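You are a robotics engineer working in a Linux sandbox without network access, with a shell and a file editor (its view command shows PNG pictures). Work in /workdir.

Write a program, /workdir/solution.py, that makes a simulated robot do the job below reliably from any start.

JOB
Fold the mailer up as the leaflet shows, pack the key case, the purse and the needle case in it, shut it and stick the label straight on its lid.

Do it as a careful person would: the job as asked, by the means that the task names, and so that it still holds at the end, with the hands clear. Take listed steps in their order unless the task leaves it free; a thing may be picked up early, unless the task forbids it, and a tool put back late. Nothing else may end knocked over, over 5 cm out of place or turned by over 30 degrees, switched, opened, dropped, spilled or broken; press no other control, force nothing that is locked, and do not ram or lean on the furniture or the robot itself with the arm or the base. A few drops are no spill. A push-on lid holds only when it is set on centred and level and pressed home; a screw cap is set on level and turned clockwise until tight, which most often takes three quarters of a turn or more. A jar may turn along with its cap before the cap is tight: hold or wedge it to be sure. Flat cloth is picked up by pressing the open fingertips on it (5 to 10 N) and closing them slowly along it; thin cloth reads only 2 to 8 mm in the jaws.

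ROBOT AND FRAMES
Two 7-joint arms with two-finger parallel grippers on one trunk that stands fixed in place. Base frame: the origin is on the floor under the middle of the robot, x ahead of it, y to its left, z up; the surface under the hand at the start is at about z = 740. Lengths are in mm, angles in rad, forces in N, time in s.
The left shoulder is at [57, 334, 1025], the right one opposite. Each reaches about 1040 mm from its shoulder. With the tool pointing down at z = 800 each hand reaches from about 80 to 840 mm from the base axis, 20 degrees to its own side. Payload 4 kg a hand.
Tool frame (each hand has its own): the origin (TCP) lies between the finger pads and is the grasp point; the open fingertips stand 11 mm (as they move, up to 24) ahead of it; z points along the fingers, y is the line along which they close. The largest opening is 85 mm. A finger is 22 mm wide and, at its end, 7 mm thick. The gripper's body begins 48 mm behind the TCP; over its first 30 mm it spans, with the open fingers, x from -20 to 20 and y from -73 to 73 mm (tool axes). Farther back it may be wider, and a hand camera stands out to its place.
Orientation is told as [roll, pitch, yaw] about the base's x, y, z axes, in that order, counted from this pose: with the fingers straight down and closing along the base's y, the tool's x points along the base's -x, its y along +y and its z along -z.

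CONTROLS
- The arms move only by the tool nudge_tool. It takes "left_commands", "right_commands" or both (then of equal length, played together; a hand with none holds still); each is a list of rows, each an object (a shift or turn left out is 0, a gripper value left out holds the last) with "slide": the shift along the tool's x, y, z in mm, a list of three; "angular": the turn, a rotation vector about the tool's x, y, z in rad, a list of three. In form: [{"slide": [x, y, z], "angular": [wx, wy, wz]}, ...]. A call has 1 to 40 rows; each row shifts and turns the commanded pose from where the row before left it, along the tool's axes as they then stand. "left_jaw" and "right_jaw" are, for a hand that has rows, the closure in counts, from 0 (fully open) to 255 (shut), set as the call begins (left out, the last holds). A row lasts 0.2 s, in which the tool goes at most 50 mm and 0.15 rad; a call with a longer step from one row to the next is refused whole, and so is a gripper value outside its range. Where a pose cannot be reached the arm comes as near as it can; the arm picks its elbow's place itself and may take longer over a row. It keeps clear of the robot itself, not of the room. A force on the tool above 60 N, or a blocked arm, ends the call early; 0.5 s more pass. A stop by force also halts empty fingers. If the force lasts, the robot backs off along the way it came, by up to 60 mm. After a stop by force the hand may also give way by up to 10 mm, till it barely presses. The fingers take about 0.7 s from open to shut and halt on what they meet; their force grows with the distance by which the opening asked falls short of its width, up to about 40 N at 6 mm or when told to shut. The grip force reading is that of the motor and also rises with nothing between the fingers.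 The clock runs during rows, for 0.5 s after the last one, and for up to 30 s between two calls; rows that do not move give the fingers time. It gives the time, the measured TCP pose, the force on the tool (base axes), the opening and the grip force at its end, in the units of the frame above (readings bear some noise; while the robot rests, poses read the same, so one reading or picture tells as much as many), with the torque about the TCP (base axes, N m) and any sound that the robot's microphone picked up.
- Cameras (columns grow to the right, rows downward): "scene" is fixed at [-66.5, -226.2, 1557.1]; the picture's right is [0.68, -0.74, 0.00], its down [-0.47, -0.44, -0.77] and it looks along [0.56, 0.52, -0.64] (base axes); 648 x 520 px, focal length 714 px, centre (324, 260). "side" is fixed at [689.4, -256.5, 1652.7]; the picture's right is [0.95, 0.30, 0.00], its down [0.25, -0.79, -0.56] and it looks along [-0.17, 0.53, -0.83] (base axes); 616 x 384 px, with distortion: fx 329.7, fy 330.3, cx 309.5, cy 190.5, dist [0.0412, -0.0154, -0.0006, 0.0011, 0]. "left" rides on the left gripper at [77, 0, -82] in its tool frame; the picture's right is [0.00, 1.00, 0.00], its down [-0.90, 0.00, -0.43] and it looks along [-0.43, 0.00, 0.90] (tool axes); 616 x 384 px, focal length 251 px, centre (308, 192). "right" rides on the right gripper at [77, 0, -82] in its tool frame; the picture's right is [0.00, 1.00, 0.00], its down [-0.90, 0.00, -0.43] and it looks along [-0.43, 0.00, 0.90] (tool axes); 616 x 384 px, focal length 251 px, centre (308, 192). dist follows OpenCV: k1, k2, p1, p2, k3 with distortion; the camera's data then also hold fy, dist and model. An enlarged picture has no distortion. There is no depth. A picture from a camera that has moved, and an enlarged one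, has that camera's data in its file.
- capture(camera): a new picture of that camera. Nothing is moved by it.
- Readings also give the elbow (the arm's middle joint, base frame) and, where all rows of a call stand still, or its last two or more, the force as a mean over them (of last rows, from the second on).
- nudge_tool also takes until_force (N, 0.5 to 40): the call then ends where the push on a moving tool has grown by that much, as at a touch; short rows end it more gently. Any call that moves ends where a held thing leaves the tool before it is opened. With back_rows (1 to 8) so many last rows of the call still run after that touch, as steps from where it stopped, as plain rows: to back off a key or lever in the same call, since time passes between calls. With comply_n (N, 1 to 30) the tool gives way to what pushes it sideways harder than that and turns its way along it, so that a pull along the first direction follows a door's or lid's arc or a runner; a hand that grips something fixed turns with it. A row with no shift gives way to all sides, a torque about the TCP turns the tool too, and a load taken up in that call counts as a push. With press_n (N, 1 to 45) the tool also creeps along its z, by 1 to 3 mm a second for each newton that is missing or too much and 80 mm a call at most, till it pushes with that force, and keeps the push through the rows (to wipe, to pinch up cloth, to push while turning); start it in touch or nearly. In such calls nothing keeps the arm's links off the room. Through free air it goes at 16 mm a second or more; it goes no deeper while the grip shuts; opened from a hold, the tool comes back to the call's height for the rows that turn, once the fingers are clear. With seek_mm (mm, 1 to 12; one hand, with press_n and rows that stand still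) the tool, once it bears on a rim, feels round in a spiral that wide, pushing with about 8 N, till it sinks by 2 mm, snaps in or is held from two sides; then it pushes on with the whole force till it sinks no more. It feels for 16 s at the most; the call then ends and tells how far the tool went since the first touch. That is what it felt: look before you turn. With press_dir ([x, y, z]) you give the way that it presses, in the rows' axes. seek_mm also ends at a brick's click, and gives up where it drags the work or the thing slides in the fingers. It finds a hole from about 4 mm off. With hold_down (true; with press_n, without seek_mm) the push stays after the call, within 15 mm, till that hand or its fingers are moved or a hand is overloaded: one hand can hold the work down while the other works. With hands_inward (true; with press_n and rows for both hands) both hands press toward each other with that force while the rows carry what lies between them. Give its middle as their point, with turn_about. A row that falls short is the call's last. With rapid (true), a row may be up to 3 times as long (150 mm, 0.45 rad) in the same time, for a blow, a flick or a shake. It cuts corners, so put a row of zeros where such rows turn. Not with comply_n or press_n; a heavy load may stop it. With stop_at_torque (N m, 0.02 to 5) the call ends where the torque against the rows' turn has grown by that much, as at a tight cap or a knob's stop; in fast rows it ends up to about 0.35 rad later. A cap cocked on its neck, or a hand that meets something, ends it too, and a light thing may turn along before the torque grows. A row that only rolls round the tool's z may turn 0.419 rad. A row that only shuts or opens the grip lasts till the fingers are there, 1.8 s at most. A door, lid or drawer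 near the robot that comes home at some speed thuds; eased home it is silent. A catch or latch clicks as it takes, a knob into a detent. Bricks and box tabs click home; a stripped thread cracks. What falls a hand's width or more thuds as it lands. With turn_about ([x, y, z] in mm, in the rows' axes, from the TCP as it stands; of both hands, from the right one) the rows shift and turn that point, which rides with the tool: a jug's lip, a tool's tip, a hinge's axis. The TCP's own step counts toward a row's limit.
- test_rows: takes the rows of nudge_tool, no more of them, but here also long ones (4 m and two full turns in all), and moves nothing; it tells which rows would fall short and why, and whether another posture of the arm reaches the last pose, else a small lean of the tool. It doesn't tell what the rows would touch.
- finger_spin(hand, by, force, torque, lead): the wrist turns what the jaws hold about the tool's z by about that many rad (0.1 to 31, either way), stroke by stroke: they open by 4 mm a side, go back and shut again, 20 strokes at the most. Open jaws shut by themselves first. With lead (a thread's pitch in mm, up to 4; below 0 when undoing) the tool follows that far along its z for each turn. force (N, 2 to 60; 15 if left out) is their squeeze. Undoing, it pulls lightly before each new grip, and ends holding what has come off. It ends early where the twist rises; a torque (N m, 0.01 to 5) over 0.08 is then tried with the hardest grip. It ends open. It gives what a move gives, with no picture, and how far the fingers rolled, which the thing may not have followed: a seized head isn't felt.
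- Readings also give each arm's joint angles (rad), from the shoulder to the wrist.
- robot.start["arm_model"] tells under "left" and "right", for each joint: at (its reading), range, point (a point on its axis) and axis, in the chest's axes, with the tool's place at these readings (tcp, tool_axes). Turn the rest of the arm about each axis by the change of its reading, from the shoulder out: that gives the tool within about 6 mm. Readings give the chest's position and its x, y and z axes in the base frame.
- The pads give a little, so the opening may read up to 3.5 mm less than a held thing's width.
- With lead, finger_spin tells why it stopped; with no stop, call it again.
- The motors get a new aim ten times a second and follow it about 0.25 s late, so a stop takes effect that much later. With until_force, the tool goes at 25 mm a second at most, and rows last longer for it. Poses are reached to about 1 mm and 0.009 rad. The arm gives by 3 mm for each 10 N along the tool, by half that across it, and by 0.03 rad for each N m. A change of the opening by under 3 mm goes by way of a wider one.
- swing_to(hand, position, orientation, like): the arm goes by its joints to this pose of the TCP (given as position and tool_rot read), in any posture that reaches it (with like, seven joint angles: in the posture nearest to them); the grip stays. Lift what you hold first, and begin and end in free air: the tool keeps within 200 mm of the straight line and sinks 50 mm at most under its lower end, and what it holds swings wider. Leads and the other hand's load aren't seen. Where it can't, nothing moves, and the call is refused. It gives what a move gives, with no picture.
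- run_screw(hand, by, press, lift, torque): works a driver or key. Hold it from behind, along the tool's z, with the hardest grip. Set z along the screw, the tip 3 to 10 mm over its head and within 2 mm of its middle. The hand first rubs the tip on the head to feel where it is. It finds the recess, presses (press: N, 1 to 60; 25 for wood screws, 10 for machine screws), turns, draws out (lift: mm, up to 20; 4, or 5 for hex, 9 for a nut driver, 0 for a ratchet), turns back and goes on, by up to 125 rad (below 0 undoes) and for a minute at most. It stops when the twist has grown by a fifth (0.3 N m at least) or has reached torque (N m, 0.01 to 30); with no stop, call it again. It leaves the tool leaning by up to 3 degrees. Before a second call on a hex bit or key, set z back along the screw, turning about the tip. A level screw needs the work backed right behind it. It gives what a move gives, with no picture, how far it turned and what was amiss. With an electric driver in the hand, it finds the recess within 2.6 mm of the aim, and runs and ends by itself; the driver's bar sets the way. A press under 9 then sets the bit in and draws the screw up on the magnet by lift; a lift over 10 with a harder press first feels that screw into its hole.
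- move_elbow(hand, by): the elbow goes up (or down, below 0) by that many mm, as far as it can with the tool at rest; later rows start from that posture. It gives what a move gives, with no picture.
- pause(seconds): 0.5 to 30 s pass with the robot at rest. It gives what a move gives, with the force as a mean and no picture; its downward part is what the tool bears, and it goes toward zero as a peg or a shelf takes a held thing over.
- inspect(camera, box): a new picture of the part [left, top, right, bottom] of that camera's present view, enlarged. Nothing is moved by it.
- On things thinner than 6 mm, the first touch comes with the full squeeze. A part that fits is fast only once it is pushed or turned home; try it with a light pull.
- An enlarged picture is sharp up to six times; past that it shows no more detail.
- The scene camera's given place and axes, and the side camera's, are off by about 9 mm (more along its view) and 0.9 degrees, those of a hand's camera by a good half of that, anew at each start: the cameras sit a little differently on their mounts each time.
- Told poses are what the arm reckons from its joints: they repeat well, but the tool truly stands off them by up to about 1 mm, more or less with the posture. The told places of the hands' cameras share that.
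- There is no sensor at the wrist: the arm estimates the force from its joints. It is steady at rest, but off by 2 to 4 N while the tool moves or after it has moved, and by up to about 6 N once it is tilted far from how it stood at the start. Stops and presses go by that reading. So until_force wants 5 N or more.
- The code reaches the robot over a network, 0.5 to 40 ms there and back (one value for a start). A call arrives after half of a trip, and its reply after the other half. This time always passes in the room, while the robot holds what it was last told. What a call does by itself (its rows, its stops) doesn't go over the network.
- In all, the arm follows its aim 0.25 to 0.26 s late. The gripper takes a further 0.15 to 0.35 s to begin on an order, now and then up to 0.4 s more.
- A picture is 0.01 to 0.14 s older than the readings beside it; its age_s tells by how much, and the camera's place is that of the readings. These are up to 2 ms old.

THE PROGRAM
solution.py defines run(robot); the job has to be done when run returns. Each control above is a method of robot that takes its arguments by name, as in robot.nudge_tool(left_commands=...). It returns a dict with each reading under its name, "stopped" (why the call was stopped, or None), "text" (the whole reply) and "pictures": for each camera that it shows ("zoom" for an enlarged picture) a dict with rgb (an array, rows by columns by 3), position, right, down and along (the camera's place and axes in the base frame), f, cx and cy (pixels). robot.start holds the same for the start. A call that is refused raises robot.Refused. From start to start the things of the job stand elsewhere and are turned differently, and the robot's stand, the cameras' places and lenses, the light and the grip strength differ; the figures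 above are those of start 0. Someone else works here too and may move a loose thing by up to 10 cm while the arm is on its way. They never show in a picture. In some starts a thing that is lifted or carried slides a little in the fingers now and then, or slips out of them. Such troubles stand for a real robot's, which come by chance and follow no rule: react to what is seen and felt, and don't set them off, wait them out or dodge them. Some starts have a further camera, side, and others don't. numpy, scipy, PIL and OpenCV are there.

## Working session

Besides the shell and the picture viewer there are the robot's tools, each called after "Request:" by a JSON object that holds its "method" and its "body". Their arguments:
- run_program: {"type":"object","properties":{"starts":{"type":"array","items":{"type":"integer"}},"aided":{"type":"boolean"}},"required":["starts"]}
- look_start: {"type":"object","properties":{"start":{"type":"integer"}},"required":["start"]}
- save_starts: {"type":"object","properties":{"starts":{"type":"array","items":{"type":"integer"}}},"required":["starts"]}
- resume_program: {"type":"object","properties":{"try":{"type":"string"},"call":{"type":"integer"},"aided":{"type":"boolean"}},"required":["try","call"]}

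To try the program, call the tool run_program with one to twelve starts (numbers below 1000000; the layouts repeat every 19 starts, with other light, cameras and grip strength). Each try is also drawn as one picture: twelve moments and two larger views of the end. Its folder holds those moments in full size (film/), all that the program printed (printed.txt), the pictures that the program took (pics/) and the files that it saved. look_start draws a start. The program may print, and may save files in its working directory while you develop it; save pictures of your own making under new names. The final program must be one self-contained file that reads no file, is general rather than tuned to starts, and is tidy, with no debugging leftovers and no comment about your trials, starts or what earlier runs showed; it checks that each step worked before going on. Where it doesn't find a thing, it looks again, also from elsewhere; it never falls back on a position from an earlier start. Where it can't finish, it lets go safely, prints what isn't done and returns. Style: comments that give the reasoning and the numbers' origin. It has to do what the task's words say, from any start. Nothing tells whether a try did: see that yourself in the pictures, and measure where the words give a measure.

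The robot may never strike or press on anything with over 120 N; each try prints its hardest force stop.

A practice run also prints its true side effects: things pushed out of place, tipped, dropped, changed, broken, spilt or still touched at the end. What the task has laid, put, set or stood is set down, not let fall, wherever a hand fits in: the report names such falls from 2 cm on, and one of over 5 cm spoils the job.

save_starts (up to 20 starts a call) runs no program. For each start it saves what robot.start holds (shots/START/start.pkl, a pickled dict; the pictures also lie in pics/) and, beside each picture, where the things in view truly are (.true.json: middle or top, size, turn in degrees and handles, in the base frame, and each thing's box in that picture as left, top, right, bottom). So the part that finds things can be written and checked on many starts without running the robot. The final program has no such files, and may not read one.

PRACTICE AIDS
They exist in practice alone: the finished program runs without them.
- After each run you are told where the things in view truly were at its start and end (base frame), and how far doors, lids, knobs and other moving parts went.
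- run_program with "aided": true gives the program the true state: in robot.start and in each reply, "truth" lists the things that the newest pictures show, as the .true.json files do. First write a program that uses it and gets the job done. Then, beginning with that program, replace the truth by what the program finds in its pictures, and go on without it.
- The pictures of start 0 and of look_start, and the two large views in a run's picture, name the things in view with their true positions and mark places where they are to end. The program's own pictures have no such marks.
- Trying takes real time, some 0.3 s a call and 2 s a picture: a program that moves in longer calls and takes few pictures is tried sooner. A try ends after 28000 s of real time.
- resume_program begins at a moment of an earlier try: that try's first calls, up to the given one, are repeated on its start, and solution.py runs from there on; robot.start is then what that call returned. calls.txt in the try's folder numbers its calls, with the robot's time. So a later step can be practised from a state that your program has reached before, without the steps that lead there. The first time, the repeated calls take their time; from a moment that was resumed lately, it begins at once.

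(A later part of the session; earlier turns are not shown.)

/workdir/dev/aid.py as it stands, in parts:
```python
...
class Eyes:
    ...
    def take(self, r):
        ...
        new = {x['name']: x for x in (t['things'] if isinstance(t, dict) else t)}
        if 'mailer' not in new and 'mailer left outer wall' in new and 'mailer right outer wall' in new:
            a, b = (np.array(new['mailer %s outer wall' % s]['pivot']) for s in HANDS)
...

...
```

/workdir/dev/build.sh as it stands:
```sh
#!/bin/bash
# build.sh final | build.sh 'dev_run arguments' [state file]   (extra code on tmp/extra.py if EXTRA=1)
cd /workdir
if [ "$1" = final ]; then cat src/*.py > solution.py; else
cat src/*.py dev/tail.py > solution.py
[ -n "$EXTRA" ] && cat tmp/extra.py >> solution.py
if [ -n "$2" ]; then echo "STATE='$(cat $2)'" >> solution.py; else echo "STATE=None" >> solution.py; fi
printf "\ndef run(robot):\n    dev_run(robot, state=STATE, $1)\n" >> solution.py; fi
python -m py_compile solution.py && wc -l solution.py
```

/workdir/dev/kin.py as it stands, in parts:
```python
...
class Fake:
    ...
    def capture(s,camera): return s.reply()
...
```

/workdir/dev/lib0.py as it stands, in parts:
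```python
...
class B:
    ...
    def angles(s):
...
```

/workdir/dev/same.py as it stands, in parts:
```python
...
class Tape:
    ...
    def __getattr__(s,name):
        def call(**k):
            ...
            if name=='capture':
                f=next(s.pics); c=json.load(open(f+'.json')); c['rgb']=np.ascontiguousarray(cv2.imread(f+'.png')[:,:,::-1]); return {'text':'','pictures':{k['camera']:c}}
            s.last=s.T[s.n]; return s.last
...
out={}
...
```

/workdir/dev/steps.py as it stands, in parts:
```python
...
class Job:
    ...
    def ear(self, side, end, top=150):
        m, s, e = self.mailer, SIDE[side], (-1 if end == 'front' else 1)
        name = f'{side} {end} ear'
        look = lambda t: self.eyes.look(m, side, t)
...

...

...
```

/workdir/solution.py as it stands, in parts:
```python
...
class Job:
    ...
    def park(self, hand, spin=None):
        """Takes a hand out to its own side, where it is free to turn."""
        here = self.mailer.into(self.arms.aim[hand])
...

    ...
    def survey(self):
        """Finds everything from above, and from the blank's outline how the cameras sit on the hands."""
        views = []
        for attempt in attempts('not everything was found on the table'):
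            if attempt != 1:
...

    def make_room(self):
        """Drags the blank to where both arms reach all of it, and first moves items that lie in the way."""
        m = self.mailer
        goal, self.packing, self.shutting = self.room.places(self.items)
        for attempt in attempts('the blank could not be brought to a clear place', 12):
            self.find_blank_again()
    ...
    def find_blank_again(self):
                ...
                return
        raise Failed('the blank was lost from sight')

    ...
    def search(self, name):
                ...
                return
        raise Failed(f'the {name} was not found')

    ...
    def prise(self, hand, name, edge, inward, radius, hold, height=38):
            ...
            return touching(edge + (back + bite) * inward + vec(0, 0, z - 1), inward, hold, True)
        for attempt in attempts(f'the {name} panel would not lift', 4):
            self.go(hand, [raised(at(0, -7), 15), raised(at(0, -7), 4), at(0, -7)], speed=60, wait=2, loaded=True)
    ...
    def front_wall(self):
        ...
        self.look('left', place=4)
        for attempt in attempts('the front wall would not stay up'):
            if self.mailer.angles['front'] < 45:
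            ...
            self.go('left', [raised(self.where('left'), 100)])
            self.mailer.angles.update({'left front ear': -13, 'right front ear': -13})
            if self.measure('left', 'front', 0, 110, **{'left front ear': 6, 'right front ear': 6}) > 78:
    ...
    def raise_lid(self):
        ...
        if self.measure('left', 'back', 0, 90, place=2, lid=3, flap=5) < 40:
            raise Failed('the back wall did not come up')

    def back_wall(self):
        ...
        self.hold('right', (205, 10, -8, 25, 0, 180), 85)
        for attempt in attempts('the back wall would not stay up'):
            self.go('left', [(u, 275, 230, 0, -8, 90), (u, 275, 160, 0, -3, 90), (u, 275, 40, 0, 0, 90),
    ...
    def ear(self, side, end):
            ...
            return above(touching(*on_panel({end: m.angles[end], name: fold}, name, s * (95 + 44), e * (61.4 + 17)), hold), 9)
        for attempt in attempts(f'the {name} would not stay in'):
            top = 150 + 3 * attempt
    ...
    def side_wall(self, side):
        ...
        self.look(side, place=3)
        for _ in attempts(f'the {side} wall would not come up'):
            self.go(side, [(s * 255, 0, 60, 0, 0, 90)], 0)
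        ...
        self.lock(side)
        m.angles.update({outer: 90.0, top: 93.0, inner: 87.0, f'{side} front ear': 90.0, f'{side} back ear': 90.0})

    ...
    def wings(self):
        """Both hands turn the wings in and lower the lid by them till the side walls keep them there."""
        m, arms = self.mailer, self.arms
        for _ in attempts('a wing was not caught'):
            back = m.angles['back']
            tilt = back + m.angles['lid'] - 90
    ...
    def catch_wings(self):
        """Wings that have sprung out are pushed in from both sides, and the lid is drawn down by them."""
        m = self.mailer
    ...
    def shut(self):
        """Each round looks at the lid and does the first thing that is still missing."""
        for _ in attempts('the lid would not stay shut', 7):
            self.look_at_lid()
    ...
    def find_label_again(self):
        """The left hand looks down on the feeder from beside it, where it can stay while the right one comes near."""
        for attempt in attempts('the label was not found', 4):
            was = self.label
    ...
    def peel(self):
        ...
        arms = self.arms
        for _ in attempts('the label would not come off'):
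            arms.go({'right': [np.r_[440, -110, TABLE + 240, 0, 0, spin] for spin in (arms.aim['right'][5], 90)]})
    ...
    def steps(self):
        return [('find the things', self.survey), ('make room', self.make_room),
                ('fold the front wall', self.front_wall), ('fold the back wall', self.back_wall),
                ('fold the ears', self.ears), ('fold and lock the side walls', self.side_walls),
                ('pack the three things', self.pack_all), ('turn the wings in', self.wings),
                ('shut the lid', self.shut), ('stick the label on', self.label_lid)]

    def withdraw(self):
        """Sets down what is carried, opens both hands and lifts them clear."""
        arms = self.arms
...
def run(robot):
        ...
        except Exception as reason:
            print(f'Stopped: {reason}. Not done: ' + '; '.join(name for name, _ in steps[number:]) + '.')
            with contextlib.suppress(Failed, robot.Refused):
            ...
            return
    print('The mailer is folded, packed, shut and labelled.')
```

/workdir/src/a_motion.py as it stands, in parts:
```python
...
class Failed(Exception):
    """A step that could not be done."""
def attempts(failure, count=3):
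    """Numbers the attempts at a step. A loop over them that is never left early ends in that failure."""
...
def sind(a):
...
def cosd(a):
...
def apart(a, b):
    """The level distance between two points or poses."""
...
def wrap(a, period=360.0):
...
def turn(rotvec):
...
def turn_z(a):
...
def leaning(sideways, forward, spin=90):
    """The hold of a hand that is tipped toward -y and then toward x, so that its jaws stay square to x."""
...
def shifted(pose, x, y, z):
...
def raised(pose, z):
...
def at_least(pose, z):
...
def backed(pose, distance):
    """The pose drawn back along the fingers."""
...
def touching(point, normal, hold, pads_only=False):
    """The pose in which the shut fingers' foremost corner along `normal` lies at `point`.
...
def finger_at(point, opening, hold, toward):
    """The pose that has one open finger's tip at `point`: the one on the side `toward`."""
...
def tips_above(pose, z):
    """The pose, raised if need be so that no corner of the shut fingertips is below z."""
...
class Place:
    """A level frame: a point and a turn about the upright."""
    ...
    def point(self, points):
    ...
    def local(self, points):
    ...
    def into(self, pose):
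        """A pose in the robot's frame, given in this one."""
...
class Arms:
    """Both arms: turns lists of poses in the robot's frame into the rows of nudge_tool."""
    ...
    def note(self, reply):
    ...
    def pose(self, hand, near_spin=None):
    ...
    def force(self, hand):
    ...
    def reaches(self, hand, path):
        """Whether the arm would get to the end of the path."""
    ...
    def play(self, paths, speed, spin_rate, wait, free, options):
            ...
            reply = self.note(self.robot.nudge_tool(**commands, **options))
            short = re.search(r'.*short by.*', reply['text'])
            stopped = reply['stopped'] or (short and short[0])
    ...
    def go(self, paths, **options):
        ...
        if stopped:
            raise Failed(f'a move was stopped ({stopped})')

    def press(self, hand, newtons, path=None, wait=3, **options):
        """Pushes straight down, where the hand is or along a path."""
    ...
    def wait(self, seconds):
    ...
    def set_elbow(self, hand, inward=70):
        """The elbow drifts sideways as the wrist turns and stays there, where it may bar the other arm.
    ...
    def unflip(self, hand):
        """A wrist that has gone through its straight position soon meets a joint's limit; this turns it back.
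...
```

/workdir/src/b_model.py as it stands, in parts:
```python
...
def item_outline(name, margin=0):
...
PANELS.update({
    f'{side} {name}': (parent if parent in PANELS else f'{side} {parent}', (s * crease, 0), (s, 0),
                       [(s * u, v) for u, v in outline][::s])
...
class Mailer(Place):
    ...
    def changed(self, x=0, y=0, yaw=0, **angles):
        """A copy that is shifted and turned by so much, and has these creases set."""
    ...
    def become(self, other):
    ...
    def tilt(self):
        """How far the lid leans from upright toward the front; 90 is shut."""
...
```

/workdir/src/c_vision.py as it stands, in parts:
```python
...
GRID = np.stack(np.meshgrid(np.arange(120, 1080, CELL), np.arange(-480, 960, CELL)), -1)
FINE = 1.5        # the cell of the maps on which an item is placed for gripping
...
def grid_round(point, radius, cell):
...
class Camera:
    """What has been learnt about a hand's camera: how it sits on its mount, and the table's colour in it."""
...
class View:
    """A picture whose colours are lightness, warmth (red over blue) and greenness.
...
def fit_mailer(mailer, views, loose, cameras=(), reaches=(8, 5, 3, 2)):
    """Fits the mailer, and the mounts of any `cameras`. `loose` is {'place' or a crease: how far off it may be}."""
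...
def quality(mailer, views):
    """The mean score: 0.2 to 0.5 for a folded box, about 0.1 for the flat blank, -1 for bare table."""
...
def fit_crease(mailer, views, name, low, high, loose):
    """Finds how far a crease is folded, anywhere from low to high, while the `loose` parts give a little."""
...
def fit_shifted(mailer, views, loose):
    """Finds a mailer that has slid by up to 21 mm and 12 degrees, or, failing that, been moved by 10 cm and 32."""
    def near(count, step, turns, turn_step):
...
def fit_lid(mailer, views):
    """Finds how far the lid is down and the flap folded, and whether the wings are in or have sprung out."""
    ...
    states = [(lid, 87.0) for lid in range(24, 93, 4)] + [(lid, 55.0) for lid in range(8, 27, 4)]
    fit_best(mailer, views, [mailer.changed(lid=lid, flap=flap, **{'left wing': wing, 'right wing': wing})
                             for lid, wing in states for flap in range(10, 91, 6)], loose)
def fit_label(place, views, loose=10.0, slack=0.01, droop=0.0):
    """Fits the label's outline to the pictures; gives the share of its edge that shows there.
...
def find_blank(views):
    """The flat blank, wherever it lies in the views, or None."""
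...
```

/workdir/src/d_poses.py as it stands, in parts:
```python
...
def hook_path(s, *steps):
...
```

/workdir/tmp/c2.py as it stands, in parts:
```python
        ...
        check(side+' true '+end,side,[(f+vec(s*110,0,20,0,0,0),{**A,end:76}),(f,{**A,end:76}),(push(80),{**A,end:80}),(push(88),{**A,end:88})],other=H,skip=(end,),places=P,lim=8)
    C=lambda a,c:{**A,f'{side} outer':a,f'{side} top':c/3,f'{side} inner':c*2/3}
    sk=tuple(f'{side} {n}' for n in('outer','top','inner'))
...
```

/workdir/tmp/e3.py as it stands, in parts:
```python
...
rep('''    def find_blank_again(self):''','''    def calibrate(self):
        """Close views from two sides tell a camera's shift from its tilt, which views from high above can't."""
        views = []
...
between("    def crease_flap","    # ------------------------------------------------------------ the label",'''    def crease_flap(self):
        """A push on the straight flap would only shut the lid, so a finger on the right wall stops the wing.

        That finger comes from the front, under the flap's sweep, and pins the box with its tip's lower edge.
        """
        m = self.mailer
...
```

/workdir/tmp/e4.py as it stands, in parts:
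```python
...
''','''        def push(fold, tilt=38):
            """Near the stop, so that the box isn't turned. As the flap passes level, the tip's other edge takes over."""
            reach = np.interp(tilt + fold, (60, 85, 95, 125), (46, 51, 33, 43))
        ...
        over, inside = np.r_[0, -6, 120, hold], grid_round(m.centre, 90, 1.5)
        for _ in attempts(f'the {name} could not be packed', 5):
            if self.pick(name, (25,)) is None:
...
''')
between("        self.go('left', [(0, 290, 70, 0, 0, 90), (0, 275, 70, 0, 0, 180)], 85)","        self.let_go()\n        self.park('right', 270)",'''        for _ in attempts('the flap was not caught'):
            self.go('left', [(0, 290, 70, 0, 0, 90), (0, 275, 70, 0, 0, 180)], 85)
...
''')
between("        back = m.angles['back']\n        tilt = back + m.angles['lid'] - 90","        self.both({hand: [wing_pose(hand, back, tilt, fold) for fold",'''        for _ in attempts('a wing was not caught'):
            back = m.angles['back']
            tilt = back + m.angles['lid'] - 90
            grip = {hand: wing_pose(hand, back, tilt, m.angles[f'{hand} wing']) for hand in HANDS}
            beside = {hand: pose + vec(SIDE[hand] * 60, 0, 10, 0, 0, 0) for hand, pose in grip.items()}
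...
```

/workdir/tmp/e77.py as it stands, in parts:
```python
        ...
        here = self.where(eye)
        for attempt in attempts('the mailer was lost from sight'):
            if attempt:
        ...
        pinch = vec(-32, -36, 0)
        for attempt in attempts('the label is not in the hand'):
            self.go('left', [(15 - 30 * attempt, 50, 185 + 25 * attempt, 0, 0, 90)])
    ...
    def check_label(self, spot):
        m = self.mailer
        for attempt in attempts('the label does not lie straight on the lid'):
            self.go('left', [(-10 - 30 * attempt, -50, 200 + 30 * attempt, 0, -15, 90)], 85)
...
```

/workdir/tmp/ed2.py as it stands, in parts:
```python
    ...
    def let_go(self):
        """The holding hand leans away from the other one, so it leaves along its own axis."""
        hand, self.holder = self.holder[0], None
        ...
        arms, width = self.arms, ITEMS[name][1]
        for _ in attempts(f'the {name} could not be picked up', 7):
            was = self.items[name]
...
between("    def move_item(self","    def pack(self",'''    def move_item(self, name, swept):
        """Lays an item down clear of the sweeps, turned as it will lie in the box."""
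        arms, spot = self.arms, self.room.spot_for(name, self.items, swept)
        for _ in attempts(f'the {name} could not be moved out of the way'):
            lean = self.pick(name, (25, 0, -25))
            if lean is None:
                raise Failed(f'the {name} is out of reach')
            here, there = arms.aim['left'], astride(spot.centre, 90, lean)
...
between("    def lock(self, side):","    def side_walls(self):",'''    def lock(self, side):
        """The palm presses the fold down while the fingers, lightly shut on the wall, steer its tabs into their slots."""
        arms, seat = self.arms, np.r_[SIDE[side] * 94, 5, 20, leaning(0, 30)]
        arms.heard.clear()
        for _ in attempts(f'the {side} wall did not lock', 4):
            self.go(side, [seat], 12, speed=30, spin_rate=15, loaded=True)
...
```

```bash
cd /workdir && cat > src/f_job.py <<'E'


# ------------------------------------------------------------------------------------------------ the job

# Pairs of poses 350 to 370 mm over the table. The cameras are pitched by 25 degrees, so the first pair looks
# ahead and the second straight down; the spare ones look from the sides, behind what hid a thing.
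SURVEY = [{'left': (400, 600, 1110, 0, 0, 180), 'right': (400, 30, 1110, 0, 0, 180)},
          {'left': (560, 520, 1110, -25, 0, 0), 'right': (560, -20, 1110, -25, 0, 0)}]
SURVEY_SPARE = [{'left': (540, 560, 1090, 0, 0, 90), 'right': (480, -60, 1090, 0, 0, 90)},
                {'left': (450, 660, 1090, 0, 0, 0), 'right': (480, -100, 1090, 0, 0, -80)}]
# In the mailer's frame: on the bottom between the raised walls, leaning and facing away from the other hand.
HOLD_IN = {'left': (-42, -5, 3, -15, 0, 180), 'right': (42, -5, 3, 15, 0, 0)}
CAMERA_FRONT = {'left': 258.0, 'right': 270.0}   # spins with the camera to the front, as far as the last joints go
LID_VIEW = (-150, -30, 240, -20, 0, 180)         # the left camera sees lid, flap and left wing from the side
IN_FINGERS = 1.2                                 # shut jaws read 0.3 mm on nothing and 2.7 on the board
FAST = 240                                       # mm a second; a row of 0.2 s may be 50 mm long


class Job:
    """The steps of the job. `go`, `both` and `hold` take poses in the mailer's frame, `arms` in the robot's."""

    def __init__(self, robot):
        self.arms = Arms(robot)
        self.cameras = {hand: Camera() for hand in HANDS}
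        self.mailer = self.label = self.room = self.packing = self.shutting = None
        self.items = {}
        self.holder = None    # the hand that pins the mailer down, its opening and its force
        self.carried = None   # the item in the left hand

    # -------------------------------------------------------------------------------- moving and looking

    def go(self, hand, path, opening=None, **options):
        self.both({hand: path}, jaws=None if opening is None else {hand: opening}, **options)

    def both(self, paths, **options):
        arms, holding = self.arms, self.holder and self.holder[0]
        was = holding and arms.pose(holding)
        stopped = arms.move({hand: list(map(self.mailer.out, path)) for hand, path in paths.items()}, **options)
        ahead = arms.ahead
        if stopped and f'({holding} hand)' in stopped:
            # An overload ends the holding hand's push: it takes hold again and the other one goes on.
            self.pin(*self.holder)
            stopped = arms.move(ahead, **options)
        elif stopped and 'short by' in stopped:
            # An elbow may be in the way.
            for hand in HANDS:
                if hand != holding:
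                    arms.set_elbow(hand)
            stopped = arms.move(ahead, **options)
        if stopped:
            raise Failed(f'a move was stopped ({stopped})')
        if holding:   # if the holding hand gives way, the mailer goes with it
            self.mailer.centre[:2] += (arms.pose(holding) - was)[:2]

    def where(self, hand):
        return self.mailer.into(self.arms.pose(hand))

    def view(self, hand):
        self.arms.set_elbow(hand)
        self.arms.wait(0.5)   # a picture is older than its camera's told place, so the arm has to be at rest
        picture = self.arms.note(self.arms.robot.capture(camera=hand))['pictures'][hand]
        return View(picture, self.cameras[hand], self.arms.width(hand))

    def views(self, hand):
        return [self.view(one) for one in (HANDS if hand == 'both' else [hand])]

    def look(self, hand, place=2.0, **creases):
        """Finds the mailer anew. If the pictures don't bear the fit out, a hand looks again from higher up."""
        mover = 'left' if hand == 'both' else hand
        here = self.where(mover)
        for attempt in attempts('the mailer was lost from sight'):
            if attempt:
                self.go(mover, [raised(here, 50 * attempt)])
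            views, fit = self.views(hand), self.mailer.changed()
            fit_shifted(fit, views, {'place': place, **creases})
            if quality(fit, views) > -0.15:
                break
        if attempt:
            self.go(mover, [here])
        self.mailer.become(fit)

    def measure(self, hand, name, low, high, place=0.5, **creases):
        """How far a crease is folded, from low to high."""
        return fit_crease(self.mailer, self.views(hand), name, low, high, {'place': place, **creases})

    def pin(self, hand, opening, newtons):
        self.arms.aim[hand] = self.arms.pose(hand)
        self.arms.press(hand, newtons, hold_down=True, jaws={hand: opening})
        self.holder = hand, opening, newtons

    def hold(self, hand, pose, opening=0, newtons=32, over=130):
        """Pins the mailer down. With a friction of 0.4 on the table, 32 N match the 13 N that prise a panel up."""
        self.go(hand, [raised(vec(*pose), over), raised(vec(*pose), 5)], opening)
        self.pin(hand, opening, newtons)

    def let_go(self, way_out=None):
        """The holding hand leans away from the other one, so it leaves along its own axis."""
        hand, self.holder = self.holder[0], None
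        self.arms.aim[hand] = self.arms.pose(hand)
        clear = raised(self.where(hand), 25)   # the arm's give under the push takes up most of this
        self.go(hand, [clear], speed=60, wait=1)
        self.go(hand, way_out or [at_least(backed(clear, 50), 135)])

    def park(self, hand, spin=None):
        """Takes a hand out to its own side, where it is free to turn."""
        here = self.mailer.into(self.arms.aim[hand])
        aside = vec(SIDE[hand] * 240, -10, 170, SIDE[hand] * 10, 0)
        self.go(hand, [at_least(here, 130), np.r_[aside, here[5]]], speed=FAST)
        self.arms.unflip(hand)
        self.go(hand, [np.r_[aside, here[5] if spin is None else spin]], speed=FAST)
        self.arms.set_elbow(hand)

    # -------------------------------------------------------------------------------- finding things, making room

    def survey(self):
        """Finds everything from above, and from the blank's outline how the cameras sit on the hands."""
        for attempt in attempts('not everything was found on the table'):
            if attempt != 1:   # the second attempt adds the spare views, the third begins afresh
                views = []
            for poses in SURVEY_SPARE if attempt == 1 else SURVEY:
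                self.arms.go({hand: [pose] for hand, pose in poses.items()}, speed=FAST, jaws=dict(left=0, right=0))
                views += self.views('both')
            self.mailer = find_blank(views)
            if self.mailer is None:
                continue
            fit_mailer(self.mailer, views, {'place': 20}, list(self.cameras.values()))
            self.items = {name: find_item(name, views) for name in ITEMS}
            self.label = find_label(views)
            if self.label and all(self.items.values()):
                break
        self.room = Room(*obstacles(views, self.mailer, self.items, self.label), self.label)

    def make_room(self):
        """Drags the blank to where both arms reach all of it, and first moves items that lie in the way."""
        m, room = self.mailer, self.room
        goal, self.packing = room.folding_place(self.items), room.packing_place()
        self.shutting = room.shutting_place(self.packing.yaw)
        for attempt in attempts('the blank could not be brought to a clear place', 12):
            self.find_blank_again()
            # Near enough is 5 mm and 2.5 degrees, widening to what the plan's margin of 15 mm bears.
            arrived = apart(m.centre, goal.centre) < 5 + attempt / 2 and abs(wrap(m.yaw - goal.yaw)) < 2.5 + attempt / 6
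            path = [] if arrived else [m] + room.drag_path(m, goal, self.items)
            swept = swept_field(*((place, FLAT) for place in path), (goal, LOW), (self.packing, LEFT_WALL))
            in_way = [name for name, item in self.items.items() if gap(swept, item, filling(item_outline(name))) < 10]
            if in_way:
                self.move_item(in_way[0], swept)
            elif arrived:
                break
            else:
                self.drag(path)
        self.calibrate()

    def find_blank_again(self):
        """Looks straight down on the blank, or else back at it from farther out; the right hand keeps aside."""
        m = self.mailer
        for lean, beyond in ((-25, 90), (0, 150)):
            self.arms.go({'left': [(min(m.centre[0] + beyond, 620), m.centre[1], TABLE + 270, lean, 0, 0)],
                          'right': [(450, -60, TABLE + 270, 0, 0, 0)]}, speed=FAST, jaws={'left': 0})
            found = find_blank(self.views('left'))
            if found:
                return m.become(found)
        raise Failed('the blank was lost from sight')

    def drag(self, path):
        """Steers the blank along the path, which begins at its place, as far as one pair of corners serves."""
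        m, arms = self.mailer, self.arms
        costs = np.array([self.room.cage_costs(place) for place in path])
        costs = np.maximum(costs[:-1], costs[1:])
        served = np.cumprod(costs <= costs.min(1, keepdims=True) + 1, axis=0).sum(0)
        cage, path = CAGES[served.argmax()], path[:served.max() + 1]
        before, last = path[-2:]
        spin = -90 * round((m.yaw + last.yaw) / 180)   # the cameras point about forward
        # Play and the arms' give swallow the last 3 mm; at the fingers a degree is 3 mm too.
        shift, angle = last.centre - before.centre, last.yaw - before.yaw
        more = 3 / max(3, np.linalg.norm(shift) + 3 * abs(angle))
        beyond = Place(*(last.centre + more * shift)[:2], last.yaw + more * angle)

        def at(places, play, z):
            return {hand: [place.out(in_corner(cage[hand], spin, play, z)) for place in places] for hand in HANDS}
        arms.go(at([m], 10, 100), speed=FAST, jaws=dict(left=0, right=0))
        arms.go(at([m], 10, 12))
        # The tips rest on the table with about 3 N; held clear of it they would ride up on the 3 mm board.
        arms.go(at([m], 10, -1.5), speed=30, loaded=True)
        arms.go(at(path + [beyond], 1.2, -1.5), speed=70, loaded=True)
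        arms.go(at([last], 8, 2), speed=40, loaded=True)
        arms.go(at([last], 8, 100))
        m.centre, m.yaw = last.centre.copy(), last.yaw

    def calibrate(self):
        """Close views from two sides tell a camera's shift from its tilt, which views from high above can't."""
        views = []
        for spin in (0, 180):
            self.both({hand: [(SIDE[hand] * 125, 0, 95, 0, 0, spin)] for hand in HANDS},
                      jaws=dict(left=OPEN, right=OPEN))
            views += self.views('both')
        fit_mailer(self.mailer, views, {'place': 5}, list(self.cameras.values()))

    # -------------------------------------------------------------------------------- the items

    def search(self, name):
        """Looks for an item from high above: first where it was last, then over the rest of the left arm's reach."""
        x, y, _ = self.items[name].centre
        for x, y in ((np.clip(x, 450, 640), np.clip(y, 300, 640)), (480, 620), (640, 560), (520, 330)):
            self.arms.go({'left': [at_least(self.arms.aim['left'], TABLE + 130), (x, y, TABLE + 300, -25, 0, 0)]},
                         jaws={'left': OPEN})
            found = find_item(name, self.views('left'), GRID[GRID[:, 0, 1] > 0])
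            if found:
                self.items[name] = found
                return
        raise Failed(f'the {name} was not found')

    def pull_clear(self, name):
        """The open hand needs 80 mm from the box and its wing. An item that lies nearer is dragged off by its top.

        Gives whether that was needed.
        """
        m, arms = self.mailer, self.arms
        place = m.local(self.items[name].centre)[:2]
        if not m.angles['left outer'] or apart(place, np.clip(place, (-130, -65), (100, 65))) > 80:
            return False
        hold = (-15, 0, 180) if place[0] < -100 else (0, 15 * np.sign(place[1]), 90)   # leaning away from the box
        top = np.r_[place, ITEMS[name][2], hold]
        self.go('left', [(-230, -10, 150, *hold), raised(top, 110)], 0)
        arms.move({'left': [m.out(raised(top, -2))]}, speed=25, until_force=8)
        arms.press('left', 10, path=[arms.aim['left'], m.out((-250, *self.where('left')[1:]))], speed=50, wait=0)
        self.go('left', [raised(self.where('left'), 110)])
        self.search(name)
        return True

    def pick(self, name, leans):
        """Takes an item with the left hand at the first of the leans that is in reach; gives that lean, or None."""
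        arms, width = self.arms, ITEMS[name][1]
        for _ in attempts(f'the {name} could not be picked up', 7):
            was = self.items[name]
            if self.pull_clear(name):
                continue
            rise = 60 if apart(arms.aim['left'], was.centre) < 120 else 110   # a longer way passes over the feeder
            lean, grip = next(((lean, grip) for lean in leans for grip in grips(was, lean)
                               if arms.reaches('left', [raised(grip, rise), grip])), (None, None))
            if lean is None:
                return None
            # The last look is from just above it, since someone may have moved it while the arm was on its way.
            arms.go({'left': [raised(grip, rise), raised(grip, 60)]}, jaws={'left': OPEN})
            item = find_item(name, self.views('left'), grid_round(was.centre, 130, FINE))
            if item is None:
                self.search(name)
                continue
            self.items[name] = item
            if apart(item.centre, was.centre) > 15 or abs(wrap(item.yaw - was.yaw, 180)) > 15:
                continue
            grip = astride(item.centre, grip[5] + wrap(item.yaw - grip[5], 180), lean)
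            arms.go({'left': [raised(grip, 25)]}, jaws={'left': width + 20}, wait=1)
            landed_on_it = arms.move({'left': [grip]}, speed=25, until_force=10)
            if not landed_on_it:
                arms.go({'left': [grip]}, jaws={'left': width - 8}, wait=4)   # 6 mm short gives the full squeeze
                self.carried = name
                arms.go({'left': [raised(grip, 30)]}, speed=80)
                if self.still_holding():
                    return lean
            arms.go({'left': [raised(arms.aim['left'], 40)]}, speed=80, jaws={'left': width + 20})

    def still_holding(self):
        # The pads give by up to 3.5 mm; with nothing between them the jaws go on to 8 mm under the width.
        if self.carried and abs(self.arms.width('left') - ITEMS[self.carried][1]) > 5:
            self.carried = None
        return self.carried is not None

    def set_down(self, pose):
        """Lowers the item until it bears on something, at most to `pose`, and opens no wider than fits in the box."""
        arms, width = self.arms, ITEMS[self.carried][1]
        arms.move({'left': [pose]}, speed=20, until_force=6)
        arms.go({'left': [arms.pose('left')]}, jaws={'left': width + 14}, wait=3)
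        self.carried = None

    def move_item(self, name, swept):
        """Lays an item down clear of the sweeps, turned as it will lie in the box."""
        arms, spot = self.arms, self.room.spot_for(name, self.items, swept)
        for _ in attempts(f'the {name} could not be moved out of the way'):
            lean = self.pick(name, (LEAN, 0, -LEAN))
            if lean is None:
                raise Failed(f'the {name} is out of reach')
            there = astride(spot.centre, 90, lean)
            # The hand turns while upright: leaning, it would circle round the forearm's line and flip the wrist.
            upright = [raised(astride(pose, pose[5], 0), 50) for pose in (arms.aim['left'], there)]
            arms.go({'left': upright + [raised(there, 40)]}, speed=150)
            if self.still_holding():
                break
            self.search(name)
        arms.go({'left': [raised(there, 10)]}, speed=80)
        self.set_down(raised(there, -4))
        arms.go({'left': [raised(there, 60), raised(astride(there, 90, 0), 130)]})
        arms.unflip('left')
        self.items[name] = spot

    def pack(self, name, level):
        """Lays an item in the middle of the box, on what is there so high; the open hand fits in nowhere else."""
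        hold = leaning(0, LEAN)
        for _ in attempts(f'the {name} could not be packed', 5):
            if self.pick(name, (LEAN,)) is None:
                self.move_item(name, swept_field((self.mailer, LEFT_WALL)))
                continue
            # It stays low till it is beside the box, so that it doesn't fall far if it slips.
            self.go('left', [raised(self.where('left'), 20), (-230, -20, 60, *hold), (-170, -10, 120, *hold)])
            if self.still_holding():
                self.lower_into_box(name, level, hold)
            self.go('left', [(0, -10, 130, *hold)], OPEN, wait=2)
            views = self.views('left')
            self.go('left', [(-190, -10, 140, *hold)])
            if self.lies_in_box(name, level, views):
                return
            self.search(name)

    def lower_into_box(self, name, level, hold):
        m, over = self.mailer, vec(0, -6, 120, *hold)
        self.go('left', [over], speed=150)
        # It is the item, not the hand, that has to come down in the middle, should it have slid or the box moved.
        views = self.views('left')
        held = find_item(name, views, grid_round(m.centre, 90, FINE), over[2] - 2)
        slid = np.clip(m.local(held.centre)[1] - over[1], -15, 15) if held else 0
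        fit_shifted(m, views, {'place': 2, 'back': 2})
        if self.still_holding():
            # The leaning hand keeps to the back as it sinks, to clear the 70 mm high front wall.
            at_rim = (0, 2 - slid, 72, *hold)
            self.go('left', [over, at_rim, (0, 6 - slid, level + 22, *hold)], speed=120)
            self.set_down(m.out((0, 6 - slid, 2, *hold)))
            self.go('left', [at_rim, over], speed=150)

    def lies_in_box(self, name, level, views):
        """Whether a third of the item shows, with its middle inside the walls."""
        m = self.mailer
        fit_shifted(m, views, {'place': 2, 'back': 2})
        grid = grid_round(m.centre, 90, FINE)
        colour = item_map(name, views, grid, level)
        if colour.sum() * FINE ** 2 < 0.3 * np.prod(ITEMS[name][:2]):
            return False
        middle = np.average(grid.reshape(-1, 2), axis=0, weights=colour.ravel())
        return (np.abs(m.local(vec(*middle, 0))[:2]) < (75, 50)).all()

    def pack_all(self):
        """The three make a stack of 51 mm, which the 66 mm deep box takes."""
        self.park('left')
        self.go('left', [(-60, -20, 190, *leaning(0, 20))], OPEN)
        self.look('left', back=3, lid=2)
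        self.go('left', [(-190, -10, 140, *leaning(0, LEAN))])
        level = CARD + 2
        for name, (_, _, height) in ITEMS.items():
            self.pack(name, level)
            level += height

    # -------------------------------------------------------------------------------- the walls

    def prise(self, hand, name, edge, inward, radius, hold, height=38):
        """Lifts a flat panel by friction: the pads' side presses on its cut edge and rises round its crease.

        No finger gets under 3 mm board on a table. At a friction of 0.6, 13 N against the edge lift with 8,
        and a crease resists with 2. Lifted by 38 mm, the panel stays up far enough for a fingertip.
        """
        m, arms = self.mailer, self.arms
        edge, inward = vec(*edge, 0), vec(*inward, 0)

        def at(z, bite):
            arc = radius - np.sqrt(radius ** 2 - z ** 2)
            return touching(edge + (arc + bite) * inward + vec(0, 0, z - 1), inward, hold, pads_only=True)
        for attempt in attempts(f'the {name} panel would not lift', 4):
            self.go(hand, [raised(at(0, -7), 15), raised(at(0, -7), 4), at(0, -7)], speed=60, wait=2, loaded=True)
            idle = arms.force(hand)
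            bite = 7.0 + attempt   # the arm gives about 1 mm to the newton sideways
            self.go(hand, [at(0, bite)], speed=30, wait=2, loaded=True)
            for rise in (np.arange(1, 13), np.arange(14, height + 1, 2)):   # slowly at first, or the edge slips
                push = (idle - arms.force(hand)) @ m.way(inward)
                bite += np.clip((13 - push) * 0.6, -1, 4)
                self.go(hand, [at(z, bite) for z in rise], speed=30, loaded=True)
            self.go(hand, [at(height, -5), raised(at(0, -12), height + 15)], speed=60)
            if self.measure(hand, name, 0, 40, place=1.5) > 6:
                return

    def front_wall(self):
        """The left hand prises the wall up beside its thumb notch and pushes it over; the right pins the bottom."""
        hold, u, ears = (0, 0, 90), -25, ('left front ear', 'right front ear')

        def push(fold):
            """Up to upright the fingers follow the edge, which would jam if it slid up them; then they take the face."""
            if fold > 90:
                return touching(*on_panel({'front': fold}, 'front', u, -END_CREASE - 57), hold)
            edge, _ = on_panel({'front': fold}, 'front', u, FRONT_EDGE + 0.2)
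            return touching(vec(u, edge[1] + 3, max(2, edge[2] - 20 + fold / 12)), (0, 1, 0), hold)
        self.go('left', [(u - 60, -120, 200, *hold)], 0)
        self.hold('right', (0, 28, 7, 40, 0, 90))
        self.go('left', [(u, -130, 130, *hold)])
        self.look('left', place=4)
        for attempt in attempts('the front wall would not stay up'):
            if self.mailer.angles['front'] < 45:
                self.prise('left', 'front', (u, FRONT_EDGE), (0, 1), 69, hold)
            top = 146 + 4 * attempt   # leaves 0.65 * (146 - 12) = 87
            self.go('left', [shifted(push(10), 0, -14, 0)])
            self.go('left', [push(fold) for fold in (*range(10, top - 3, 6), top)], speed=50, loaded=True)
            self.arms.wait(8)
            self.go('left', [push(fold) for fold in (120, 100, 85, 70, 60)], speed=100)
            self.go('left', [raised(self.where('left'), 100)])
            self.mailer.angles.update(dict.fromkeys(ears, -13))   # so far over, the ears meet the strips and bend back
            if self.measure('left', 'front', 0, 110, **dict.fromkeys(ears, 6)) > 78:
                break
            self.go('left', [(u, -150, 100, *hold)])
        self.let_go()

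    def catch_flap(self):
        """While the right hand pins the lid, the left one prises the flap up, hooks it upright and pinches it."""
        arms, length, hold = self.arms, 62, (0, -5, 90)   # leaning, to reach so far

        def prise():
            self.prise('left', 'flap', (0, FLAP_EDGE), (0, -1), length, hold)

        def hooked(fold, lead):
            """The rear finger of the open hand behind the flap, 14 mm below its edge and so far ahead of it."""
            v = FLAP_CREASE + length * cosd(fold) + CARD / 2 * sind(fold) - lead - OPEN / 2
            return vec(0, v, max(6, length * sind(fold) - 14) - 11, 0, 0, 180)
        self.go('right', [(130, 60, 135, 25, -28, 90)])
        self.go('left', [(-40, -60, 130, 0, 0, 90), (-30, 200, 110, 0, 0, 90), (0, 290, 100, *hold)], 0)
        self.hold('right', (0, LID_CREASE + 24.8, 7, 25, -28, 90), over=30)
        self.look('left', place=4)
        self.go('left', [(0, 325, 30, *hold)])
        prise()
        for _ in attempts('the flap was not caught'):
            self.go('left', [(0, 290, 70, 0, 0, 90), (0, 275, 70, 0, 0, 180)], OPEN)
            arms.set_elbow('left')
            self.go('left', [raised(hooked(12, -8), 30), hooked(12, -8), hooked(12, 4)], speed=50, loaded=True)
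            self.go('left', [hooked(fold, 4) for fold in range(12, 66, 5)], speed=25, loaded=True)
            self.go('left', [(0, 250, 38, 0, 0, 180)], 0, speed=45, wait=4, loaded=True)
            if arms.width('left') > IN_FINGERS:
                break
            self.go('left', [(0, 275, 90, 0, 0, 180), (0, 290, 90, *hold)])
            if self.measure('left', 'flap', 0, 70, place=2) < 10:
                self.go('left', [(0, 325, 30, *hold)], 0)
                prise()
        self.let_go()

    def raise_lid(self):
        """Pulls the back wall up by the flap, with the lid taut: a push on the lid would bend its crease instead."""
        def pull(fold):
            taut = 189   # from the back wall's crease to the flap's, and 1 mm of pull; the pinch is 38 above that
            return vec(0, END_CREASE + taut * cosd(fold), 38 + taut * sind(fold), 0, -max(0, fold - 90) / 2, 180)
        self.catch_flap()
        self.park('right', 270)
        self.hold('right', (50, -20, 7, 45, -12, 270))
        # At 116 degrees the lid is about to meet the holding hand; that leaves the wall at about 55.
        self.go('left', [pull(fold) for fold in (*range(0, 101, 10), 108, 116)], speed=80, loaded=True)
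        self.arms.wait(6)
        self.go('left', [pull(fold) for fold in (108, 100, 90, 80, 72)], speed=120, loaded=True)
        self.go('left', [pull(72)], OPEN, wait=3)
        self.go('left', [raised(pull(72), 40), (30, 255, 245, 0, -12, 90)])
        self.let_go()
        self.mailer.angles.update(lid=2, flap=10)
        if self.measure('left', 'back', 0, 90, place=2, lid=3, flap=5) < 40:
            raise Failed('the back wall did not come up')

    def back_wall(self):
        """The left hand dives behind the raised lid and pushes the wall over, just below the lid's crease."""
        u = 30

        def push(fold):
            hold = (0, np.interp(fold, (80, 135), (28, 6)), 90)   # leaning back, so that the hand clears the lid
            return touching(*on_panel({'back': fold}, 'back', u, END_CREASE + 55), hold)
        self.raise_lid()
        # The lid will come down over the whole bottom, so the open right hand pins the right strip.
        self.park('right', 180)
        self.hold('right', (205, 10, -8, 25, 0, 180), OPEN)
        for attempt in attempts('the back wall would not stay up'):
            top = 153 + 3 * attempt   # more than the front wall, since the lid's weight pulls it back
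            self.go('left', [(u, 275, 230, 0, -8, 90), (u, 275, 160, 0, -3, 90), (u, 275, 40, 0, 0, 90),
                             (u, 230, 35, 0, 12, 90), (u, 200, 35, 0, 20, 90)], 0)
            self.go('left', [(u, 170, 40, 0, 26, 90), (u, 140, 45, 0, 30, 90), push(75)], speed=80)
            self.go('left', [push(fold) for fold in (*range(85, 126, 10), 133, 140, 147, top)], speed=50, loaded=True)
            self.arms.wait(8)
            self.go('left', [push(fold) for fold in (130, 115, 100, 85, 75)] + [(u, 160, 60, 0, 5, 90)], speed=100)
            self.go('left', [(u, 180, 230, 0, 0, 90)])
            if self.measure('left', 'back', 40, 110, place=2, lid=3, flap=5) > 75:
                break
        self.let_go()
        self.go('left', [(-220, 180, 240, 0, 0, 90)])

    def ear(self, side, end):
        """Pushes an ear in, near its tip and only 17 mm up, so that its wall isn't tipped over with it."""
        m, s, e, name = self.mailer, SIDE[side], END[end], f'{side} {end} ear'

        def push(fold):
            # The hand leans far out to its side; at the back it also leans forward, away from the lid's wing.
            part = np.clip((fold - 30) / 70, 0, 1)
            lean = (s * (48 - 15 * part), -10 - 10 * part) if end == 'back' else (s * 48, 0)
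            contact = on_panel({end: m.angles[end], name: fold}, name, s * (EAR_CREASE + 44), e * (END_CREASE + 17))
            return tips_above(touching(*contact, (*lean, CAMERA_FRONT[side])), 9)   # clear of the strip
        for attempt in attempts(f'the {name} would not stay in'):
            top = 150 + 3 * attempt   # leaves 0.65 * (150 - 12) = 90
            behind = shifted(push(-13), 0, e * 20, 0)
            away = shifted(behind, s * 45, 0, 45)
            self.go(side, [raised(away, 100), away, behind], 0)
            self.go(side, [push(fold) for fold in (*range(-13, top, 12), top)], speed=60, loaded=True)
            self.arms.wait(7)
            self.go(side, [*map(push, (125, 105, 85, 65)), shifted(push(65), s * 70, 0, 50)], speed=100)
            if end == 'front':   # from there the camera would see an ear that still stands out only edge on
                self.go(side, [shifted(push(65), s * 70, -60, 65)])
            # An ear that is in is seen face on: enough to tell in from out, but not the degrees.
            if self.measure(side, name, -14, 120, place=1, **{end: 4}) > 45:
                break
        m.angles[name] = 87.0

    def true_wall(self, end):
        """Sets a wall upright, within the 8 degrees that friction holds; else its ears would bar the side walls."""
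        e = END[end]
        hold = (52, 22 if end == 'back' else -6, CAMERA_FRONT['right'])

        def push(fold):
            return touching(*on_panel({end: fold}, end, 76, e * (END_CREASE + 48)), hold)
        away = shifted(push(62), 70, 0, 30)
        self.go('right', [away, push(62)])
        self.go('right', [push(80), push(89)], speed=40, loaded=True, wait=1)
        self.go('right', [push(62), away], speed=150)
        self.mailer.angles[end] = 87.0

    def ears(self):
        """Each hand folds the ears of its side while the other one pins the bottom. The left one stays there."""
        for side in HANDS:
            other = OTHER[side]
            if self.holder:
                self.let_go()
            self.park(side, CAMERA_FRONT[side])
            self.park(other, HOLD_IN[other][5])
            self.hold(other, HOLD_IN[other])
            for end in ('back', 'front'):
                self.ear(side, end)
        for end in END:
            self.true_wall(end)

    def side_wall(self, side):
        """Prises a strip's end up, hooks under it to crease the outer wall, and rolls the inner wall into its slots."""
        m, s = self.mailer, SIDE[side]
        outer, top, inner = (f'{side} {name}' for name in ('outer', 'top', 'inner'))
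        self.park(side, 90)
        self.go(side, [(s * 230, 0, 100, 0, 0, 90)], 0)
        self.look(side, place=3)
        for _ in attempts(f'the {side} wall would not come up'):
            self.go(side, [(s * 255, 0, 60, 0, 0, 90)], 0)
            self.prise(side, inner, (s * STRIP_EDGE, 0), (-s, 0), 72, (0, 0, 90), height=50)
            # The strip is 144 mm long. The hook slips 10 mm under it and draws in toward the top as it rises.
            before, = hook_path(s, (150, 1.8))
            self.go(side, [raised(before, 30), before], HOOK, speed=100)
            self.go(side, hook_path(s, (134, 2.2), (130, 10), (128, 20), (126, 35)), speed=50, loaded=True)
            self.go(side, hook_path(s, (112, 45), (100, 58), (100, 70), (100, 80), (100, 89)),
                    speed=60, loaded=True, wait=10)
            self.go(side, hook_path(s, (100, 75), (100, 60), (105, 40), (165, 33), (200, 20)), speed=120)
            m.angles[inner] = 25.0
            if self.measure(side, outer, 0, 80, **{inner: 10}) > 20:   # high enough for a finger to pass under
                break
        self.arms.clicks = 0
        self.roll(side)
        self.lock(side)
        m.angles.update({outer: 90.0, top: 93.0, inner: 87.0, f'{side} front ear': 90.0, f'{side} back ear': 90.0})

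    def roll(self, side):
        """Raises the strip again with the inner finger and curls the inner wall over the ears, between the fingers."""
        s, wide = SIDE[side], 55

        def under(radius, angle, lean=50):
            return finger_at(round_side_crease(s, radius, angle), wide, leaning(s * lean, 0), (-s, 0, 0))
        self.go(side, [under(155, min(self.mailer.angles[f'{side} outer'] - 6, 27), 45), under(110, 33)], wide)
        self.go(side, [under(105, angle) for angle in (45, 60, 75, 88)], speed=70, loaded=True)
        self.go(side, [roll_pose(s, curl, wide) for curl in (*range(45, 116, 10), 123, 130)],
                speed=40, spin_rate=25, loaded=True)
        for curl, opening in ((141, 42), (153, 30), (168, 18), (180, 12)):   # the jaws do the rest
            self.go(side, [roll_pose(s, curl, opening)], opening, speed=12, spin_rate=10, loaded=True, wait=1)

    def lock(self, side):
        """The palm presses the fold down while the fingers, lightly shut on the wall, steer its tabs into their slots.

        Upright, the fingertips would reach the bottom before the palm reached the wall, so the hand leans by 30.
        """
        arms, seat = self.arms, vec(SIDE[side] * 94, 5, 20, *leaning(0, 30))
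        for _ in attempts(f'the {side} wall did not lock', 4):
            self.go(side, [seat], 12, speed=30, spin_rate=15, loaded=True)
            arms.press(side, 6)
            self.go(side, [self.where(side)], 6.5, wait=4, loaded=True)   # about 12 N on the 9.8 mm wall
            arms.press(side, 45, wait=8)
            arms.press(side, 45, wait=4, jaws={side: 19})
            if arms.clicks >= 2:   # one for each tab
                break
            self.go(side, [raised(self.where(side), 30)], 14, speed=40)
        self.go(side, [raised(self.where(side), 14)], 24, speed=40)
        self.go(side, [raised(seat, 100)], speed=120)

    def slide(self):
        """The right hand takes the half-made box by its locked wall to where the left one has room to lean out."""
        m, grip = self.mailer, vec(95, 5, 45, *leaning(0, 30))
        self.go('right', [raised(grip, 75), grip], 24, speed=120)
        self.go('right', [grip], 6.5, wait=3)
        m.centre, m.yaw = self.packing.centre.copy(), self.packing.yaw
        self.go('right', [grip], speed=80)
        self.go('right', [grip], 24, wait=3)
        self.go('right', [raised(grip, 75)], speed=120)

    def side_walls(self):
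        self.side_wall('right')
        self.let_go()
        self.park('left', 90)
        self.slide()
        self.park('right', HOLD_IN['right'][5])
        self.go('left', [(-200, 0, 170, -10, 0, 90)], 0)
        self.look('left', place=6)
        self.hold('right', HOLD_IN['right'])
        self.side_wall('left')
        self.let_go()
        self.park('right')

    # -------------------------------------------------------------------------------- shutting

    def pinch_wings(self):
        """Each hand comes in from its side and takes its wing."""
        m = self.mailer
        for _ in attempts('a wing was not caught'):
            grip = {hand: [wing_pose(hand, m.angles['back'], m.tilt(), m.angles[f'{hand} wing'])] for hand in HANDS}
            beside = {hand: [shifted(grip[hand][0], SIDE[hand] * 60, 0, 10)] for hand in HANDS}
            for hand in HANDS:
                self.park(hand, grip[hand][0][5])
            self.both({hand: beside[hand] + grip[hand] for hand in HANDS}, jaws=dict(left=60, right=60))
            self.both(grip, jaws=dict(left=0, right=0), wait=4)
            if min(map(self.arms.width, HANDS)) > IN_FINGERS:
                return
            self.both(grip, jaws=dict(left=OPEN, right=OPEN), wait=3)
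            self.both(beside)
            self.park('right')
            self.park('left', LID_VIEW[5])
            self.go('left', [LID_VIEW], OPEN)
            self.look('left', place=4, back=3, lid=6, **{'left wing': 15, 'right wing': 15})

    def wings(self):
        """Both hands turn the wings in and lower the lid by them till the side walls keep them there.

        That takes a tilt of 21 degrees; held at 50, the lid comes back to about 35. Meanwhile the box is slid out.
        """
        m, arms = self.mailer, self.arms
        self.pinch_wings()
        back, slide = m.angles['back'], m.local(self.shutting.centre)
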